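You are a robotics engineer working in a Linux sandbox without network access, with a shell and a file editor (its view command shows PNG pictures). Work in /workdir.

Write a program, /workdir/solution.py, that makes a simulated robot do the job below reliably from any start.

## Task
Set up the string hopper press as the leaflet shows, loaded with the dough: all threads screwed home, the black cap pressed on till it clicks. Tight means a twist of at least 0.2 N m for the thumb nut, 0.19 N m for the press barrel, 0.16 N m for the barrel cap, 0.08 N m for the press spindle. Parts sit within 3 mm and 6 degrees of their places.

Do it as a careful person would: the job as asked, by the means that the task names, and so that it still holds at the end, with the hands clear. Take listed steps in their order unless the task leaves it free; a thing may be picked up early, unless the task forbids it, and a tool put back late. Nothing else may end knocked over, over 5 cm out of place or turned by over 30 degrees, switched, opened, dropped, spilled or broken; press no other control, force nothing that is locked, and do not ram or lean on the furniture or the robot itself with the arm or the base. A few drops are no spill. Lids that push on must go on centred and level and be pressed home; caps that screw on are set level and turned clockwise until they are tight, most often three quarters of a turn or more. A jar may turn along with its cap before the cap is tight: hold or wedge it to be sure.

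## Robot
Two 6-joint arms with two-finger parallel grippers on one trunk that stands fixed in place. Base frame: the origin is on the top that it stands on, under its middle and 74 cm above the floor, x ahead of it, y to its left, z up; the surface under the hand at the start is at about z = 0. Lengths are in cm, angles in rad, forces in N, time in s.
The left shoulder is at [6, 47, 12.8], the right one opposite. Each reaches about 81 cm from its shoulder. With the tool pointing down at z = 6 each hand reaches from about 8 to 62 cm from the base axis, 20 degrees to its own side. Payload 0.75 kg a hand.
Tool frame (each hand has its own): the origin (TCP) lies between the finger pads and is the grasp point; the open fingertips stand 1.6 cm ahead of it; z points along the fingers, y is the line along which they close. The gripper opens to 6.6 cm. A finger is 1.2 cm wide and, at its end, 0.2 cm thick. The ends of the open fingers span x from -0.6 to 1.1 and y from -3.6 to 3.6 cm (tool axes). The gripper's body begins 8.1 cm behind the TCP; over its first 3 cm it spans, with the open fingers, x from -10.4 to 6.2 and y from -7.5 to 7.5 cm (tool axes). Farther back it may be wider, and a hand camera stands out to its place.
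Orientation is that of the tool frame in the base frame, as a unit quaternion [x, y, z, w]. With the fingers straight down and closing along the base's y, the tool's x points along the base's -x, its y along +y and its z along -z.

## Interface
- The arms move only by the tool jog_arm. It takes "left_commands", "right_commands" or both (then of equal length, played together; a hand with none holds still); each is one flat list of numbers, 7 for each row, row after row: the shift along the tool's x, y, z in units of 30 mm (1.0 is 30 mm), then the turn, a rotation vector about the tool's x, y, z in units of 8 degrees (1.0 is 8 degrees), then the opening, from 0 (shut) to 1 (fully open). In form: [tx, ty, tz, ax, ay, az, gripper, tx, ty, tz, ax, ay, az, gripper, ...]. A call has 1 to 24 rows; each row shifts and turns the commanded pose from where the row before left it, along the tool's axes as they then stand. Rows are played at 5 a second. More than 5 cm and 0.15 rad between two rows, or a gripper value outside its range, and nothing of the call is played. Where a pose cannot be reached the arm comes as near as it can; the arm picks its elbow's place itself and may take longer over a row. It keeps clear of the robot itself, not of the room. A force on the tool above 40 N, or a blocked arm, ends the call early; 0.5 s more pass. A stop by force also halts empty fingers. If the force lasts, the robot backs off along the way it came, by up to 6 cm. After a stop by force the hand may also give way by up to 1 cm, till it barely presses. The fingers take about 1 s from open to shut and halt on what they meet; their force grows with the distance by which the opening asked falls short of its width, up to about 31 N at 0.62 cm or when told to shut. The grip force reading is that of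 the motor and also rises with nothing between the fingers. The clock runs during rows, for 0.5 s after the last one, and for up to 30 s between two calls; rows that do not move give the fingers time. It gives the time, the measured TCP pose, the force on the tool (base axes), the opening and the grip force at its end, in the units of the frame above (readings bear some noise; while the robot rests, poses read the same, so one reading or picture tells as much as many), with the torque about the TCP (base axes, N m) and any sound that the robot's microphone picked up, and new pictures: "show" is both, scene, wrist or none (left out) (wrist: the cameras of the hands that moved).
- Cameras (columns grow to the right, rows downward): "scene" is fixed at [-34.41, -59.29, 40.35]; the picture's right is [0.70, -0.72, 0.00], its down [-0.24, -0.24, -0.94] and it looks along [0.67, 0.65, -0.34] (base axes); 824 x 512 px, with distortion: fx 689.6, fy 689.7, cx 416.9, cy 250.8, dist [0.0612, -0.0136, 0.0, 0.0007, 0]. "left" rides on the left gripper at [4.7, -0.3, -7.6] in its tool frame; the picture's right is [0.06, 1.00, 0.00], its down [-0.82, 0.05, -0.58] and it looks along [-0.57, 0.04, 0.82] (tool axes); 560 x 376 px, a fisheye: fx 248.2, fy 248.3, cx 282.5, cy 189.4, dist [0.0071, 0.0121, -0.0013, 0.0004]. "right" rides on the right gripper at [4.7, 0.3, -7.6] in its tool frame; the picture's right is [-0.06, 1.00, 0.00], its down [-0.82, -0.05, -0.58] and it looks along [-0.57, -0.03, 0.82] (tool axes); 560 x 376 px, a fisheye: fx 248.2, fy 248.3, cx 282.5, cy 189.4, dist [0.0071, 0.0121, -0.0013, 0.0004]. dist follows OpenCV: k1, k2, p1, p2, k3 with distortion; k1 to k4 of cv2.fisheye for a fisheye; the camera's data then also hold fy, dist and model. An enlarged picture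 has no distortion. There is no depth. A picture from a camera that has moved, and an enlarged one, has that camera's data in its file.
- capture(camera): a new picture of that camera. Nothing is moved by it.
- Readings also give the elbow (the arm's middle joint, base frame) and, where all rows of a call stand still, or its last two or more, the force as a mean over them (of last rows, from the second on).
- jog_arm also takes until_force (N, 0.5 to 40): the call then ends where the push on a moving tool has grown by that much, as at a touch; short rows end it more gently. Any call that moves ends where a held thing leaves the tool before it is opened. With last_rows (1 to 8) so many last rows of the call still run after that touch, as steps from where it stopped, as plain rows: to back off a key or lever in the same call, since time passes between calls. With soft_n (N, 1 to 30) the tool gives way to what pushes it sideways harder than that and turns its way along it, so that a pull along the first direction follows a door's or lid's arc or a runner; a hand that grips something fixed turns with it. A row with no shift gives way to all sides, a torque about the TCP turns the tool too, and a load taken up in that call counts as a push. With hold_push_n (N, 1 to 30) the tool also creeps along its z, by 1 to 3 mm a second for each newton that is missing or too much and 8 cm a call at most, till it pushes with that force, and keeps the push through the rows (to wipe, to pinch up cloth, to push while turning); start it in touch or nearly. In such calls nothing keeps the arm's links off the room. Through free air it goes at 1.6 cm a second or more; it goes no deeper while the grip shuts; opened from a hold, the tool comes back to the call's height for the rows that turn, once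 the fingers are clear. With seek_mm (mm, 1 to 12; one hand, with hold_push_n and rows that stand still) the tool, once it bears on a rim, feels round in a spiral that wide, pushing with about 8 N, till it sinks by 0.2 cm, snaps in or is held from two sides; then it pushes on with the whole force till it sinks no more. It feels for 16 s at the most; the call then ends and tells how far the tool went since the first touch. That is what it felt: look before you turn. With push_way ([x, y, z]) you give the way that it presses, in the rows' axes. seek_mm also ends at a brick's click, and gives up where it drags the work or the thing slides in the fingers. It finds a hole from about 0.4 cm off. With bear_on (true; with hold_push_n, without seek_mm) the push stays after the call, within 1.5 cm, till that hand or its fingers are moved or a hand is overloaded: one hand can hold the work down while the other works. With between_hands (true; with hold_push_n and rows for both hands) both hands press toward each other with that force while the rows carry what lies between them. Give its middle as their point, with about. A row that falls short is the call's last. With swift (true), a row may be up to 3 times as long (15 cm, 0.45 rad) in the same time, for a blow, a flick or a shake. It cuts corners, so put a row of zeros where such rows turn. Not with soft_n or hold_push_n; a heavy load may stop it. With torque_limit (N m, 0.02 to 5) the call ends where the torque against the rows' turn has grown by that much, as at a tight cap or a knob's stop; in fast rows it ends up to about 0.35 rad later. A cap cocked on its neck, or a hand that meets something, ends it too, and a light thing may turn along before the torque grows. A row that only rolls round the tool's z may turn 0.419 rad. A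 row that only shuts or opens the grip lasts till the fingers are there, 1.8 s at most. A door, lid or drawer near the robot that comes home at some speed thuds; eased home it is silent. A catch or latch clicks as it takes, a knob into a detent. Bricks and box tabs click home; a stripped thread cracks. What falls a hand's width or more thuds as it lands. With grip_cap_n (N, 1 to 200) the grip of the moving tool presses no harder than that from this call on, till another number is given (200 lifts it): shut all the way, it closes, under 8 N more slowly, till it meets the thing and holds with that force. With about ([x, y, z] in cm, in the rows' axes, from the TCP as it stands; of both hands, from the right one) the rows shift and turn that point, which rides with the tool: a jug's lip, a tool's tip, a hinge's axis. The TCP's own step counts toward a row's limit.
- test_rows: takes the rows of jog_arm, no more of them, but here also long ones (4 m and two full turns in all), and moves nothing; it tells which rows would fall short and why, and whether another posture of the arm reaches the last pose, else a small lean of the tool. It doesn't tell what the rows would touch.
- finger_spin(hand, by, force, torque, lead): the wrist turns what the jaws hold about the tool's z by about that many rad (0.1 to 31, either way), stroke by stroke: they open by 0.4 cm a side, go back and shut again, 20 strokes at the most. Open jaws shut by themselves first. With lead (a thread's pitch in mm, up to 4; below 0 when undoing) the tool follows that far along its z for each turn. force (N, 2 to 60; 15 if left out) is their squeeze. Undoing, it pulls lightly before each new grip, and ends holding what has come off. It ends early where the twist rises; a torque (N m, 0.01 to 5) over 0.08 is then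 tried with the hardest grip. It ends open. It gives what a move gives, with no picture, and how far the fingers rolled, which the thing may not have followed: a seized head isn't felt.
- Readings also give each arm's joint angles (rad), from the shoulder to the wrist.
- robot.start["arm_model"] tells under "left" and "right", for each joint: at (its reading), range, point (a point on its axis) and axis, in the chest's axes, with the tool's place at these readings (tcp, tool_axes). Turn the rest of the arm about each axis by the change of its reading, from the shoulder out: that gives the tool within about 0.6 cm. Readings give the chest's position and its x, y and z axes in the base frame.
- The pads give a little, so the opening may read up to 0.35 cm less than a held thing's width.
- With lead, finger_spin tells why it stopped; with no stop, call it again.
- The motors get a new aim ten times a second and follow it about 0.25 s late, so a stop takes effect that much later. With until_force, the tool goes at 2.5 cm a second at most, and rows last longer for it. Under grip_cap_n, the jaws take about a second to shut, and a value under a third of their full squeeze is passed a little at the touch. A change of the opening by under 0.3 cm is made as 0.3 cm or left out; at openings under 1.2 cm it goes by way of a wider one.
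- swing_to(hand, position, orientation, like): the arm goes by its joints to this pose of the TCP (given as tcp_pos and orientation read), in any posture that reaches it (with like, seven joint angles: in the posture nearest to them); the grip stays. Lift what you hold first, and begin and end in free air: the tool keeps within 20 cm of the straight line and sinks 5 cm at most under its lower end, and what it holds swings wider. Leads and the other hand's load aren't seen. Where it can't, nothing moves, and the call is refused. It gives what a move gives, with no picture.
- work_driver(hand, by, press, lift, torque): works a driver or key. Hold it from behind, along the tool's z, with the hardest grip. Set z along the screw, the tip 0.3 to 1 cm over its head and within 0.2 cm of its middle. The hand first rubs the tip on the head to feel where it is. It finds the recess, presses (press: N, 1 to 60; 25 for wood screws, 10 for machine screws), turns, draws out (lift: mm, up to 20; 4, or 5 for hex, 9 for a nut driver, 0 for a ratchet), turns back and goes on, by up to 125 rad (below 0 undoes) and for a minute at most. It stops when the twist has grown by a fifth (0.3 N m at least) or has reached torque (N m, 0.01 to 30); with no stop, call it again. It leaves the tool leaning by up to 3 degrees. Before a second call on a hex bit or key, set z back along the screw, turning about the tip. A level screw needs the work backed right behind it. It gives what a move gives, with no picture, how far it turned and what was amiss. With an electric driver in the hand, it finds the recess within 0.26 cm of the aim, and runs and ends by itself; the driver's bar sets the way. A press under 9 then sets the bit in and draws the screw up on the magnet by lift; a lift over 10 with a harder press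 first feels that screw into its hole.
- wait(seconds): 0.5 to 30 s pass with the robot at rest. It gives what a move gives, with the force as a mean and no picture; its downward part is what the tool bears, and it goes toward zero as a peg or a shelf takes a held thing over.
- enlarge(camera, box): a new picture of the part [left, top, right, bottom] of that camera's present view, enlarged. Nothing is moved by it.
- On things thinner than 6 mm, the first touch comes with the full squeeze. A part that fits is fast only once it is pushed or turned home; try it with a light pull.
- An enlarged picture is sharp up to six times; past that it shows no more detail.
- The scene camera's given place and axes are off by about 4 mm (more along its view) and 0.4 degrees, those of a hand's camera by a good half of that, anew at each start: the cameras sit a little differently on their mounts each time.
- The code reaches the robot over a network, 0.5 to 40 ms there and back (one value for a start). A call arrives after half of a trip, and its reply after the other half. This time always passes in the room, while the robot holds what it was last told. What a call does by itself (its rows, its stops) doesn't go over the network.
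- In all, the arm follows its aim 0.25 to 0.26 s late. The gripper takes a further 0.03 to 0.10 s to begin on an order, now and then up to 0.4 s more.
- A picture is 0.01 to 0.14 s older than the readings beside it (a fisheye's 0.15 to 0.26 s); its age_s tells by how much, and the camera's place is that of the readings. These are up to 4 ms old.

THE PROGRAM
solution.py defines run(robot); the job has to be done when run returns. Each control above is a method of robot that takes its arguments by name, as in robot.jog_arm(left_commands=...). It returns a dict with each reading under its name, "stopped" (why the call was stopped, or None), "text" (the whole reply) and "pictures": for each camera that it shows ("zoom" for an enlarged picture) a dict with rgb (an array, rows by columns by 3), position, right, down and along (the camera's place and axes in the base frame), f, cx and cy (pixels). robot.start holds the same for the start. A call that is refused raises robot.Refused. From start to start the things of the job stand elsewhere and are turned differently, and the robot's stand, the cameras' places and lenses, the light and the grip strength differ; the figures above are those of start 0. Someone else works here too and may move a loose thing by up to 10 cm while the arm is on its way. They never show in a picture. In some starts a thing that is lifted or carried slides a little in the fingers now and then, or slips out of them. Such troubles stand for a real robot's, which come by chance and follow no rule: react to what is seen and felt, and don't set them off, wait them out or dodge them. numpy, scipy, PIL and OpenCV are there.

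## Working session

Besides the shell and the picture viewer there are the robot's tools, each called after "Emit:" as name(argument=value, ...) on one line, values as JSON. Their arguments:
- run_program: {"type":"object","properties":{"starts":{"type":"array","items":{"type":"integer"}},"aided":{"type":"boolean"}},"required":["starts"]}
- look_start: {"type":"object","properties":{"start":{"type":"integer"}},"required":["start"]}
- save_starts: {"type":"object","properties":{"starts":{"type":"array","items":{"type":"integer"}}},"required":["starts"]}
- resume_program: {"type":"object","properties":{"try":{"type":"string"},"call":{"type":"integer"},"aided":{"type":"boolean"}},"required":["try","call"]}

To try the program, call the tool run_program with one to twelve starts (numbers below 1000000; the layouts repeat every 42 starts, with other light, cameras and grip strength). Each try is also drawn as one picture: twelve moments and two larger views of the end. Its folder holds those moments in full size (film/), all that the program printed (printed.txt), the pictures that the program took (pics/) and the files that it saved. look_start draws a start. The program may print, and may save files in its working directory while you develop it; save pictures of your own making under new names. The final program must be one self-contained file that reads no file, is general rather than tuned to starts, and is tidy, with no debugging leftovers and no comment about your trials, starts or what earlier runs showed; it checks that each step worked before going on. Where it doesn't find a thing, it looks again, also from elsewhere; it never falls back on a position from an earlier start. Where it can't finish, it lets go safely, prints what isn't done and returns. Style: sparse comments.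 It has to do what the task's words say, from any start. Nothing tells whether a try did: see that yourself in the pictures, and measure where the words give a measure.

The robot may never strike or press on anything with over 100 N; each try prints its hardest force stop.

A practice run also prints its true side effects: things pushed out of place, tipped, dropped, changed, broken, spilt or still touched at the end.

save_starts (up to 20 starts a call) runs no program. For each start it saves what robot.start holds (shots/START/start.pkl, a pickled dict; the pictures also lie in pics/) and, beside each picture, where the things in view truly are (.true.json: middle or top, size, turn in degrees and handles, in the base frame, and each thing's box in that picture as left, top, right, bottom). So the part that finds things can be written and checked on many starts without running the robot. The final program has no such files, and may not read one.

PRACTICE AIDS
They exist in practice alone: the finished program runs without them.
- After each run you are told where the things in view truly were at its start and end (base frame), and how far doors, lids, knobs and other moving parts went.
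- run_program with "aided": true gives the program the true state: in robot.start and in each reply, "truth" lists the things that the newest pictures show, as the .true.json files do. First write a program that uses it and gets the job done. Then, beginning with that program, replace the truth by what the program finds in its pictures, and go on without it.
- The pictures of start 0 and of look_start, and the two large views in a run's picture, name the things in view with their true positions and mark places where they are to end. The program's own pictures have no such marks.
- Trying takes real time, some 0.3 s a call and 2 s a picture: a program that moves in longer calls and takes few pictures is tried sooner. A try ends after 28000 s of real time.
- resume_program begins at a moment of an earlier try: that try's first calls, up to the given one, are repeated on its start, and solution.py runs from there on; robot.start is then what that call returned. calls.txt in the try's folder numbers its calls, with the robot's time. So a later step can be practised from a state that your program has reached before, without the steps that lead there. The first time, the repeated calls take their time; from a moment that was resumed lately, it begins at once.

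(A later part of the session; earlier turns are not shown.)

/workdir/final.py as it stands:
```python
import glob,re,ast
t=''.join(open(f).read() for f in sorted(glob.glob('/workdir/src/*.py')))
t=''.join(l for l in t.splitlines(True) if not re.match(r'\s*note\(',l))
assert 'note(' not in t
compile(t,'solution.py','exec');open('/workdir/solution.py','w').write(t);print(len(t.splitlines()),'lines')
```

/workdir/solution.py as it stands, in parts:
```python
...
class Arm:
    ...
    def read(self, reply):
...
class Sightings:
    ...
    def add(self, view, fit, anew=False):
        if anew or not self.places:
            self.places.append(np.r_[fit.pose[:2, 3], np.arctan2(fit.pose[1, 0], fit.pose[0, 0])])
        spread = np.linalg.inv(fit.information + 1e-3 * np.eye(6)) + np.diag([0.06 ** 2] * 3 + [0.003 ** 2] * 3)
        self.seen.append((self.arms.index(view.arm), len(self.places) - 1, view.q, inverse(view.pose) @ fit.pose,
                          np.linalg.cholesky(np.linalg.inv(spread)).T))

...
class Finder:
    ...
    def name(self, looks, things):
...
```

View /tmp/m.png

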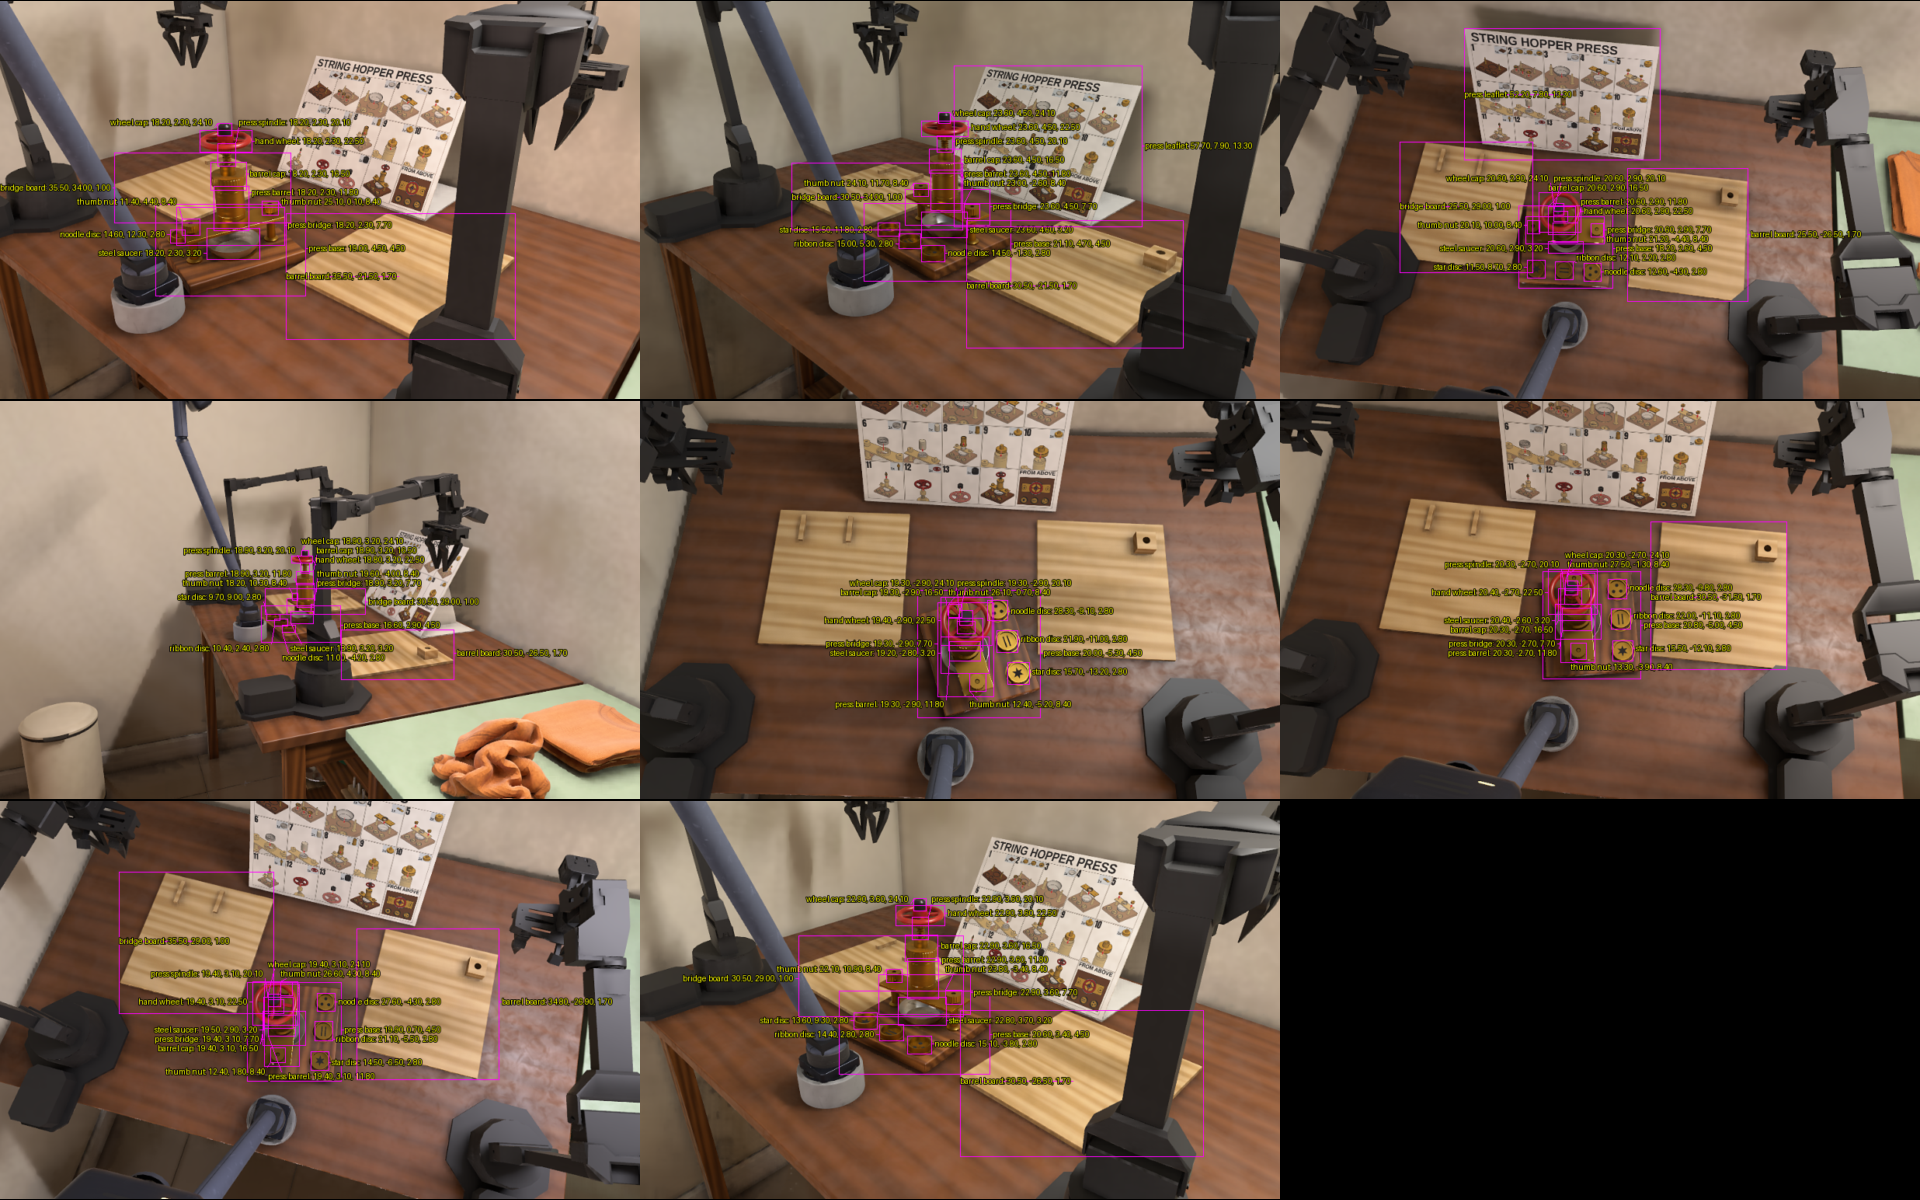

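```bash
cd /workdir && awk '/===== black cap/,0' runs/041_start32/log.txt | cut -c1-150 | uniq -f 3 | head -90; echo; awk '/===== steel disc/,/===== dough/' runs/041_start31/log.txt | cut -c1-150 | uniq | head -70
```

```text
 1784 #1495 ===== black cap
 1784 #1495 SAVED black cap tests 101 cpu 166 rss 407
 1799 #1503 study black cap r 0.45 n238 [-0.19  0.14  0.21] [-0.1 -0.5  0.1] 
 1809 #1508 black cap r 0.65 n173 [ 0.03 -0.07 -0.14] [ 0.1 -0.   0. ] 
 1812 #1510 settled r off [0.02 0.09 0.09] [-0.2 -0.1  0.2] gap 3.31 sq 0.1 F [-8. -2.  1.]
 1812 #1511 rested r off [0.04 0.12 0.11] [-0.4 -0.2  0.2] gap 3.31 sq 0.0 F [ 2.  1. -1.]
 1814 #1512 grip r off [0.04 0.13 0.12] [-0.6 -0.4  0.1] gap 1.88 sq 27.3 F [ 2.  0. -1.]
 1816 #1515 held black cap r 0.67 n134 [ 0.04  0.01 -0.01] [ 0.1  0.1 -0.2] 
 1816 #1515 held black cap r 0.67 n133 [ 0.04  0.01 -0.01] [ 0.1  0.1 -0.2] 
 1822 #1518 station r 0.58 n382 [-0.07  0.2   0.03] [0.3 0.4 0.2] 
 1822 #1519 mate r 0.40 n123 [0.   0.04 0.03] [-0.  -0.  -3.2] 
 1822 #1520 held black cap r 0.63 n140 [-0.01  0.    0.01] [ 0.  -0.1 -0.1] 
 1822 #1520 held black cap r 0.64 n141 [-0.01  0.    0.01] [ 0.1 -0.1 -0.1] 
 1832 #1530 held black cap r 0.61 n145 [ 0. -0. -0.] [ 0.   0.1 -0.1] 
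 1832 #1530 held black cap r 0.61 n145 [ 0.  0. -0.] [ 0.   0.1 -0.1] 
 1843 #1542 hover r off [ 0. -0. -0.] [-0.1 -0.2  0. ] gap 1.88 sq 27.1 F [ 4. 12. 11.]
 1845 #1543 dip r off [ 0.04 -0.01  0.71] [ 0.3 -0.6  0. ] gap 1.88 sq 27.0 F [ 1.  3. 14.] 0.5
 1847 #1545 hover r off [-0.02  0.01  0.07] [ 0.3 -0.4 -0.2] gap 1.88 sq 27.0 F [-1. -3. -3.]
 1849 #1546 dip r off [0.04 0.11 0.73] [ 0.6 -0.6 -0.3] gap 1.88 sq 27.1 F [-1. -5.  7.] 0.5
 1850 #1548 hover r off [-0.    0.02 -0.01] [ 0. -0.  0.] gap 1.88 sq 27.3 F [1. 0. 3.]
 1852 #1549 dip r off [-0.02 -0.05  0.71] [ 0.2 -0.3  0.1] gap 1.88 sq 26.7 F [-2. -7.  5.] 0.5
 1855 #1552 hover r off [ 0.05 -0.01 -0.  ] [0.2 0.  0.1] gap 1.88 sq 26.5 F [ 4. 12. 11.]
 1857 #1553 dip r off [ 0.05 -0.04  0.73] [ 0.5 -0.1  0.1] gap 1.88 sq 27.2 F [-1. -3.  8.] 0.5
 1858 #1554 hover r off [0.   0.02 0.07] [ 0.1 -0.1  0.1] gap 1.88 sq 27.1 F [-2. -7. -7.]
 1860 #1555 dip r off [0.05 0.03 0.73] [ 0.3 -0.3  0.1] gap 1.88 sq 26.8 F [-2. -6.  5.] 0.5
 1862 #1556 sink r off [ 0.08 -0.13  0.99] [ 1.5 -0.6 -0.3] gap 1.88 sq 27.2 F [ 5. 12. 10.] 0.05
 1864 #1557 sink r off [ 0.01 -0.11  0.95] [ 1.6 -0.8  0.2] gap 1.88 sq 27.1 F [-0. -1. 14.] 0.3
 1868 #1558 sink r off [-0.04 -0.13  1.01] [ 0.7 -0.4 -0.1] gap 1.88 sq 26.9 F [ 1.  2. -1.] 0.3
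 1872 #1559 sink r off [-0.04 -0.06  0.99] [ 0.9 -0.5 -0. ] gap 1.88 sq 27.1 F [ 4. 13. 10.] 0.4
 1872 #1560 TROUBLE the black cap does not go in 
 1875 #1563 held black cap r 0.61 n144 [-0. -0. -0.] [-0.   0.1 -0. ] 
 1875 #1563 held black cap r 0.62 n144 [-0. -0. -0.] [-0.   0.1  0. ] 
 1877 #1566 station r 0.55 n401 [ 0.01 -0.03 -0.05] [-0.  -0.   0.1] 
 1877 #1567 mate r 0.40 n125 [0.   0.04 0.04] [0.  0.  3.3] 
 1877 #1568 held black cap r 0.62 n139 [-0.  0. -0.] [ 0.   0.1 -0.1] 
 1877 #1568 held black cap r 0.62 n139 [-0.  0. -0.] [ 0.1  0.1 -0.1] 
 1881 #1572 held black cap r 0.61 n137 [-0.  0.  0.] [ 0. -0. -0.] 
 1881 #1572 held black cap r 0.62 n138 [-0. -0.  0.] [-0. -0.  0.] 
 1893 #1585 hover r off [-0.01 -0.01  0.06] [-0.1 -0.3 -0.1] gap 1.88 sq 27.1 F [-1.  0. -2.]
 1895 #1586 dip r off [-0.02  0.02  0.75] [-0.3 -0.4 -0.3] gap 1.88 sq 27.5 F [ -4. -13.   2.] 0.5
 1896 #1587 hover r off [-0.02  0.01  0.04] [-0.2  0.1  0.1] gap 1.88 sq 26.9 F [-0. -2. -1.]
 1898 #1588 dip r off [0.05 0.14 0.77] [ 0.3 -0.1  0.1] gap 1.88 sq 27.1 F [-3. -9.  5.] 0.5
 1900 #1590 hover r off [0.02 0.02 0.06] [ 0.1 -0.   0. ] gap 1.88 sq 27.0 F [2. 5. 2.]
 1902 #1591 dip r off [0.01 0.06 0.73] [ 0.3 -0.2  0.1] gap 1.88 sq 27.2 F [ -4. -12.   3.] 0.5
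 1904 #1594 hover r off [0.   0.04 0.05] [0.1 0.3 0.1] gap 1.88 sq 26.9 F [ -3. -10.  -4.]
 1906 #1595 dip r off [0.04 0.08 0.78] [ 0.4 -0.1  0.1] gap 1.88 sq 26.9 F [-1. -5.  6.] 0.5
 1908 #1597 hover r off [ 0.02 -0.01  0.06] [-0.1  0.1  0.2] gap 1.88 sq 27.1 F [ 3. 14.  6.]
 1910 #1598 dip r off [0.09 0.06 0.77] [ 0.3 -0.1  0.1] gap 1.88 sq 27.2 F [-0.  3. 14.] 0.5
 1912 #1599 sink r off [ 0.16 -0.08  1.02] [ 1.4 -0.7 -0.4] gap 1.88 sq 26.9 F [ 3. 10.  9.] 0.05
 1914 #1600 sink r off [0.12 0.03 0.98] [ 1.7 -0.7  0.1] gap 1.88 sq 26.8 F [ 1. -0. 15.] 0.3
 1917 #1601 sink r off [ 0.09 -0.08  1.04] [ 0.8 -0.4 -0.3] gap 1.88 sq 26.9 F [ 4. 13.  9.] 0.3
 1922 #1602 sink r off [ 0.05 -0.04  1.05] [ 0.6 -0.4 -0.3] gap 1.88 sq 27.5 F [ 3. 11.  7.] 0.4
 1922 #1603 TROUBLE the black cap does not go in 
 1938 #1614 down r off [-0.06  0.24  0.29] [ 0.2  0.3 -0.2] gap 1.88 sq 26.8 F [-1. -2. 12.]
 1953 #1637 station r 0.54 n796 [ 0.13 -0.18  0.18] [-0.3 -0.4 -0. ] 
 1953 #1638 mate r 0.71 n708 [-0.01 -0.07 -0.  ] [ 0.   0.  -0.1] 
 1953 #1638 seat star disc r 0.82 n475 [ 0.01  0.07 -0.01] [-0.6  0.6  0.3] 
 1961 #1661 station r 0.50 n821 [-0.02  0.04 -0.01] [0.2 0.4 0.1] 
 1961 #1662 mate r 0.58 n494 [ 0.01  0.06 -0.  ] [ 0.1 -0.  -0.1] 
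 1961 #1662 seat star disc r 0.81 n459 [ 0.02  0.08 -0.02] [ 0.4 -0.3  0.2] 
 1968 #1677 station r 0.50 n682 [-0.04 -0.04 -0.07] [-0.2 -0.1 -0.1] 
 1968 #1678 mate r 0.53 n734 [0.09 0.   0.08] [ 0.1 -0.2 -0.8] 
 1968 #1678 seat star disc r 0.69 n495 [ 0.05  0.07 -0.06] [ 0.1 -0.5  1.2] 
 1968 #1678 verify l [0.38 0.02 0.18 0.06] [ 0.03  0.07 -0.01]
 1968 #1678 verify l [0.37 0.06 0.11 0.04] [ 0.03  0.07 -0.02]
 1968 #1678 verify l [0.41 0.19 0.1  0.27] [ 0.05  0.06 -0.06]
 1968 #1678 verify l [0.38 0.02 0.18 0.06] [ 0.03  0.07 -0.01]
 1968 #1678 ===== ribbon disc
 1968 #1678 SAVED ribbon disc tests 147 cpu 177 rss 407
 1974 #1686 station r 0.45 n1302 [-0.18 -0.01 -0.28] [-0.4  0.   0.8] 
 1974 #1687 mate r 0.48 n1162 [0.11 0.08 0.13] [0.1 0.  0.2] 
 1974 #1687 seat ribbon disc r 0.76 n624 [ 0.04 -0.11  0.01] [ 0.5 -0.1  0.1] 
 1974 #1687 verify l [0.63 0.04 0.11 0.01] [ 0.02 -0.12  0.01]
 1974 #1687 ===== noodle disc
 1974 #1687 SAVED noodle disc tests 151 cpu 179 rss 408
 1980 #1691 station r 0.51 n1059 [-0.12  0.02  0.08] [0.6 0.6 0.6] 
 1980 #1692 mate r 0.63 n1199 [0.08 0.   0.01] [-0.   0.   0.3] 
 1980 #1692 seat noodle disc r 0.71 n451 [ 0.08  0.02 -0.02] [-0.2 -0.8 -0.8] 
 1980 #1692 verify l [0.38 0.06 0.19 0.17] [ 0.07  0.01 -0.02]
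 1980 #1692 ===== saucer
 1980 #1692 SAVED saucer tests 151 cpu 182 rss 408
 1994 #1697 station l 0.52 n552 [-0.13  0.16 -0.16] [ 0.  -0.6 -0.3] 
 1994 #1698 mate l 0.58 n699 [0.03 0.04 0.04] [-0.  -0.1 -0.1] 
 1994 #1698 seat saucer l 0.79 n283 [-0.04 -0.08  0.07] [0.1 0.2 0. ] 
 1994 #1698 verify l [0.44 0.23 0.06 0.  ] [-0.05 -0.07  0.07]
 1994 #1698 ===== black cap
 1994 #1698 SAVED black cap tests 151 cpu 183 rss 408
 2007 #1706 study black cap l 0.59 n154 [ 0.03 -0.01  1.16] [156.5  88.4  -0.1] 
 2015 #1708 relay l [35.59 17.3   1.9 ] [0.5  0.87 0.  ] black cap (0.8, 0.8, 2.0, 0.45, 31, 1.3, False)
 2024 #1712 black cap l 0.60 n187 [ 0.06 -0.02 -0.02] [-0.4 -0.   0. ] 

 1116 #1010 ===== steel disc
 1116 #1010 SAVED steel disc tests 200 cpu 155 rss 466
 1135 #1020 study steel disc r 0.67 n499 [ 0.08 -0.04  0.2 ] [-0.4  0.1  0. ] 
 1150 #1027 steel disc r 0.81 n392 [-0.04  0.03 -0.07] [-0.   0.1 -0. ] 
 1154 #1029 settled r off [-0.11 -0.04 -0.06] [0.1 0.1 0. ] gap 5.29 sq 0.0 F [1. 1. 3.]
 1154 #1030 rested r off [-0.14 -0.07 -0.07] [0.1 0.1 0. ] gap 5.29 sq 0.1 F [0. 1. 0.]
 1156 #1031 grip r off [-0.16 -0.04 -0.08] [0.4 0.3 0.1] gap 3.92 sq 18.4 F [ 1.  2. -0.]
 1158 #1034 held steel disc r 0.67 n369 [0.03 0.   0.  ] [-0.4  0.1  0.1] 
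 1158 #1034 held steel disc r 0.67 n369 [0.03 0.   0.  ] [-0.4  0.1  0. ] 
 1163 #1037 station r 0.56 n720 [0.06 0.01 0.05] [-0.2 -0.3  0.2] 
 1163 #1038 mate r 0.62 n541 [ 0.01 -0.04  0.04] [-0.1 -0.   0. ] 
 1163 #1039 held steel disc r 0.70 n480 [ 0.    0.   -0.01] [-0.1  0.1  0.1] 
 1175 #1050 held steel disc r 0.76 n485 [ 0.   -0.   -0.01] [ 0.   0.1 -0. ] 
 1175 #1050 hover r off [ 0.01 -0.03 -0.  ] [ 0.1  0.2 -0.1] gap 3.92 sq 18.1 F [ 1.  7. -2.]
 1178 #1051 dip r off [-0.07 -0.02  0.23] [-0.4  0.6  0.2] gap 3.92 sq 17.7 F [-1. -1.  4.] 0.6
 1182 #1056 station r 0.49 n791 [ 0.03  0.08 -0.02] [ 0.5  0.1 -0.3] 
 1182 #1057 mate r 0.56 n867 [-0.03 -0.04  0.07] [-0.3 -0.1  0.1] 
 1182 #1057 seat steel disc r 0.80 n452 [-0.11 -0.1   0.16] [-4.3  3.5  0. ] 
 1182 #1057 verify l [0.32 0.51 1.23 0.  ] [-0.08 -0.05  0.15]
 1186 #1061 station r 0.50 n829 [ 0.02  0.03 -0.07] [ 0.1  0.1 -0. ] 
 1186 #1062 mate r 0.53 n1092 [-0.04 -0.05  0.07] [-0.2 -0.1  0.1] 
 1186 #1062 seat steel disc r 0.79 n420 [-0.1  -0.1   0.16] [-4.3  3.4 -0. ] 
 1192 #1065 station r 0.50 n627 [ 0.04  0.13 -0.13] [-0.1  0.2 -0.2] 
 1192 #1066 mate r 0.71 n764 [-0.04 -0.03  0.04] [ 0.1 -0.2  0.2] 
 1192 #1066 seat steel disc r 0.84 n366 [-0.11 -0.12  0.2 ] [-3.8  3.3  0. ] 
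 1198 #1069 station r 0.51 n843 [ 0.01  0.02 -0.03] [ 0.3  0.2 -0.1] 
 1198 #1070 mate r 0.52 n1164 [-0.01  0.01  0.07] [-0.1 -0.2  0.1] 
 1198 #1070 seat steel disc r 0.74 n359 [-0.11 -0.11  0.16] [-4.2  2.9  0. ] 
 1198 #1070 verify l [0.32 0.51 1.23 0.  ] [-0.08 -0.05  0.15]
 1198 #1070 verify l [0.3  0.53 1.22 0.  ] [-0.08 -0.04  0.16]
 1198 #1070 verify l [0.38 0.66 1.1  0.  ] [-0.09 -0.07  0.2 ]
 1198 #1070 verify l [0.36 0.54 1.13 0.  ] [-0.1  -0.05  0.16]
 1198 #1070 verify l [0.38 0.66 1.1  0.  ] [-0.09 -0.07  0.2 ]
 1198 #1070 TROUBLE the steel disc does not sit right 
 1208 #1078 study steel disc r 0.63 n457 [-0.    0.01  0.02] [  2.1  -4.1 -40.6] 
 1222 #1084 steel disc l 0.71 n504 [-0.04 -0.17 -0.09] [-4.4  3.6 -0. ] 
 1228 #1089 settled l off [ 0.04 -0.01 -0.03] [ 0.1 -0.2 -0. ] gap 5.33 sq 0.0 F [-2.  6. -3.]
 1229 #1090 rested l off [ 0.05 -0.04  0.01] [-0.  -0.2 -0. ] gap 5.33 sq 0.0 F [ 0. -2.  1.]
 1230 #1091 grip l off [0.05 0.02 0.09] [ 0.2 -0.2 -0.1] gap 3.92 sq 17.8 F [-2.  6. -0.]
 1234 #1093   !! stopped in row 1 (left hand): the held thing left the tool; the commanded pose is now the  []
 1234 #1093 TROUBLE the left arm was stopped: stopped in row 1 (left hand): the held thing left the tool; the commanded pose is no 
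 1234 #1094 not held: gap 0.63
 1254 #1105 study steel disc r 0.75 n459 [ 0.16 -0.13  0.19] [ -1.9  -6.  -10.4] 
 1262 #1107 verify l [0.49 0.61 1.42 0.  ] [ 0.08 -0.12  0.18]
 1271 #1112 station r 0.58 n531 [-0.05 -0.06 -0.03] [-0.3  0.2 -0.5] 
 1271 #1113 mate r 0.59 n483 [ 0.01 -0.02  0.1 ] [-0.   0.   0.2] 
 1271 #1113 seat star disc r 0.78 n447 [0.09 0.1  0.02] [-0.1  0.3  0.1] 
 1276 #1116 station r 0.59 n670 [ 0.03  0.   -0.02] [-0.1  0.1 -0.1] 
 1276 #1117 mate r 0.55 n418 [0.   0.05 0.04] [ 0.  -0.1  0.1] 
 1276 #1117 seat star disc r 0.81 n503 [ 0.09  0.1  -0.02] [ 0.4 -0.1  0.2] 
 1282 #1120 station r 0.61 n462 [ 0.03 -0.08 -0.08] [ 0.  -0.2 -0.2] 
 1282 #1121 mate r 0.59 n469 [0.08 0.01 0.06] [-0.   0.   0.4] 
 1282 #1121 seat star disc r 0.73 n594 [ 0.09  0.1  -0.01] [-0.2 -0.2  0. ] 
 1282 #1121 verify l [0.68 0.06 0.07 0.35] [0.11 0.08 0.02]
 1282 #1121 verify l [0.64 0.08 0.09 0.32] [ 0.1   0.08 -0.02]
 1282 #1121 verify l [0.67 0.05 0.06 0.38] [ 0.1   0.09 -0.02]
 1282 #1121 verify l [0.64 0.08 0.09 0.32] [ 0.1   0.08 -0.02]
 1282 #1121 ===== ribbon disc
 1282 #1121 SAVED ribbon disc tests 200 cpu 166 rss 466
 1282 #1122 station r 0.55 n545 [ 0.01 -0.04 -0.14] [-0.  -0.1 -0.3] 
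 1282 #1123 mate r 0.56 n423 [0.05 0.01 0.03] [-0.  -0.1  0.1] 
 1282 #1123 seat ribbon disc r 0.76 n276 [ 0.07 -0.01  0.1 ] [ 0.3 -0.1  0.4] 
 1282 #1123 verify l [0.34 0.32 0.08 0.22] [ 0.06 -0.03  0.1 ]
 1282 #1123 ===== noodle disc
 1282 #1123 SAVED noodle disc tests 200 cpu 167 rss 466
 1293 #1128 station r 0.53 n817 [-0.12  0.01 -0.  ] [0.2 0.3 0.1] 
 1293 #1129 mate r 0.54 n446 [-0.05 -0.03  0.05] [0.  0.  0.1] 
 1293 #1129 seat noodle disc r 0.84 n451 [-0.07  0.1  -0.02] [-0.3  0.4  0. ] 
 1299 #1132 station r 0.57 n633 [ 0.    0.04 -0.04] [-0.2 -0.  -0.2] 
 1299 #1133 mate r 0.66 n426 [-0.03  0.09  0.03] [-0.   0.1 -0.1] 
```

```bash
cd /workdir && python final.py && wc -l solution.py && python -m pyflakes solution.py; grep -n "#" solution.py | head -100; grep -n "open(\|note(\|imwrite\|pickle\|truth" solution.py
```

```text
2697 lines
2697 solution.py
106:# ---------------------------------------------------------------- solids
298:# ---------------------------------------------------------------- the kit (cm)
367:# ---------------------------------------------------------------- pictures
617:# ---------------------------------------------------------------- arms
740:                # with the wrist at its limit, the elbow can only bend upward
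932:# likely sizes of six joint offsets, the sag of four joints, and the camera's shift and turn on the hand
987:# ---------------------------------------------------------------- keeping clear
1242:# ---------------------------------------------------------------- looking at things
1427:# ---------------------------------------------------------------- finding things
1485:    # the back of the table is searched only from near by, and in front of the wall only for brass
1522:# each kind's least area in its own hue (square cm), its tilts at rest on level ground, its other likely tilts,
1523:# those that it has only after a fall, and the step between the attitudes that are tried
1639:    # heights to look from, and the places to look down on from there
1813:# ---------------------------------------------------------------- taking, setting down and screwing
1815:# where the pads meet a part's axis (from above, from the side), its width there, and how far the tips go past
2073:        # fingers that have slipped round the part have also walked off it
2099:        # a hand that has risen has slid up on the part
2136:# ---------------------------------------------------------------- bringing the base within reach
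2282:# ---------------------------------------------------------------- the job
2285:# leaning the other way, the camera would see the dough end on
2288:# a part's home (on the base, or on the spindle), what it goes onto, and the height and radius of that mouth
2306:# parts that a knock can shift, until the part that covers them is on
python3.13: No module named pyflakes
```

```bash
cd /workdir && cat > /tmp/unused.py <<'E'
import ast,sys,re,builtins
src=open('solution.py').read()
t=ast.parse(src)
names={}
for n in ast.walk(t):
    if isinstance(n,ast.Name) and isinstance(n.ctx,ast.Load): names[n.id]=names.get(n.id,0)+1
    if isinstance(n,ast.Attribute) and isinstance(n.ctx,ast.Load): names['.'+n.attr]=names.get('.'+n.attr,0)+1
for n in t.body:
    if isinstance(n,(ast.FunctionDef,ast.ClassDef)):
        if n.name not in names: print('unused top',n.name,n.lineno)
        if isinstance(n,ast.ClassDef):
            for m in n.body:
                if isinstance(m,ast.FunctionDef) and '.'+m.name not in names and not m.name.startswith('__'): print('unused method',n.name,m.name,m.lineno)
    if isinstance(n,ast.Assign):
        for x in n.targets:
            for y in ast.walk(x):
                if isinstance(y,ast.Name) and y.id not in names: print('unused const',y.id,n.lineno)
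    if isinstance(n,(ast.Import,ast.ImportFrom)):
        for a in n.names:
            nm=(a.asname or a.name).split('.')[0]
            if nm not in names: print('unused import',nm)
# locals
for f in ast.walk(t):
    if isinstance(f,ast.FunctionDef):
        st={};ld=set()
        for n in ast.walk(f):
            if isinstance(n,ast.Name):
                if isinstance(n.ctx,ast.Store): st.setdefault(n.id,n.lineno)
                else: ld.add(n.id)
        for k,l in st.items():
            if k not in ld and k!='_': print('unused local',f.name,k,l)
        for a in f.args.args:
            if a.arg not in ld and a.arg!='self': print('unused arg',f.name,a.arg,f.lineno)
# attrs stored never loaded
sa={}
for n in ast.walk(t):
    if isinstance(n,ast.Attribute) and isinstance(n.ctx,ast.Store): sa.setdefault(n.attr,n.lineno)
for k,l in sa.items():
    if '.'+k not in names: print('attr never read',k,l)
# undefined globals
import symtable
top=symtable.symtable(src,'s','exec')
defined={s.get_name() for s in top.get_symbols() if s.is_assigned() or s.is_imported() or s.is_namespace()}
def walk(tb):
    for s in tb.get_symbols():
        if s.is_global() and s.is_referenced() and s.get_name() not in defined and not hasattr(builtins,s.get_name()): print('undefined',tb.get_name(),s.get_name())
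    for c in tb.get_children(): walk(c)
walk(top)
print('max line',max(len(l) for l in src.splitlines()))
E
python /tmp/unused.py; cat final.py; wc -c solution.py
```

```text
unused top run 2686
unused local refine last 531
unused local search colour 569
unused arg edges eye 213
unused arg first_hit eye 221
attr never read squeeze 677
max line 149
import glob,re,ast
t=''.join(open(f).read() for f in sorted(glob.glob('/workdir/src/*.py')))
t=''.join(l for l in t.splitlines(True) if not re.match(r'\s*note\(',l))
assert 'note(' not in t
compile(t,'solution.py','exec');open('/workdir/solution.py','w').write(t);print(len(t.splitlines()),'lines')
140416 solution.py
```

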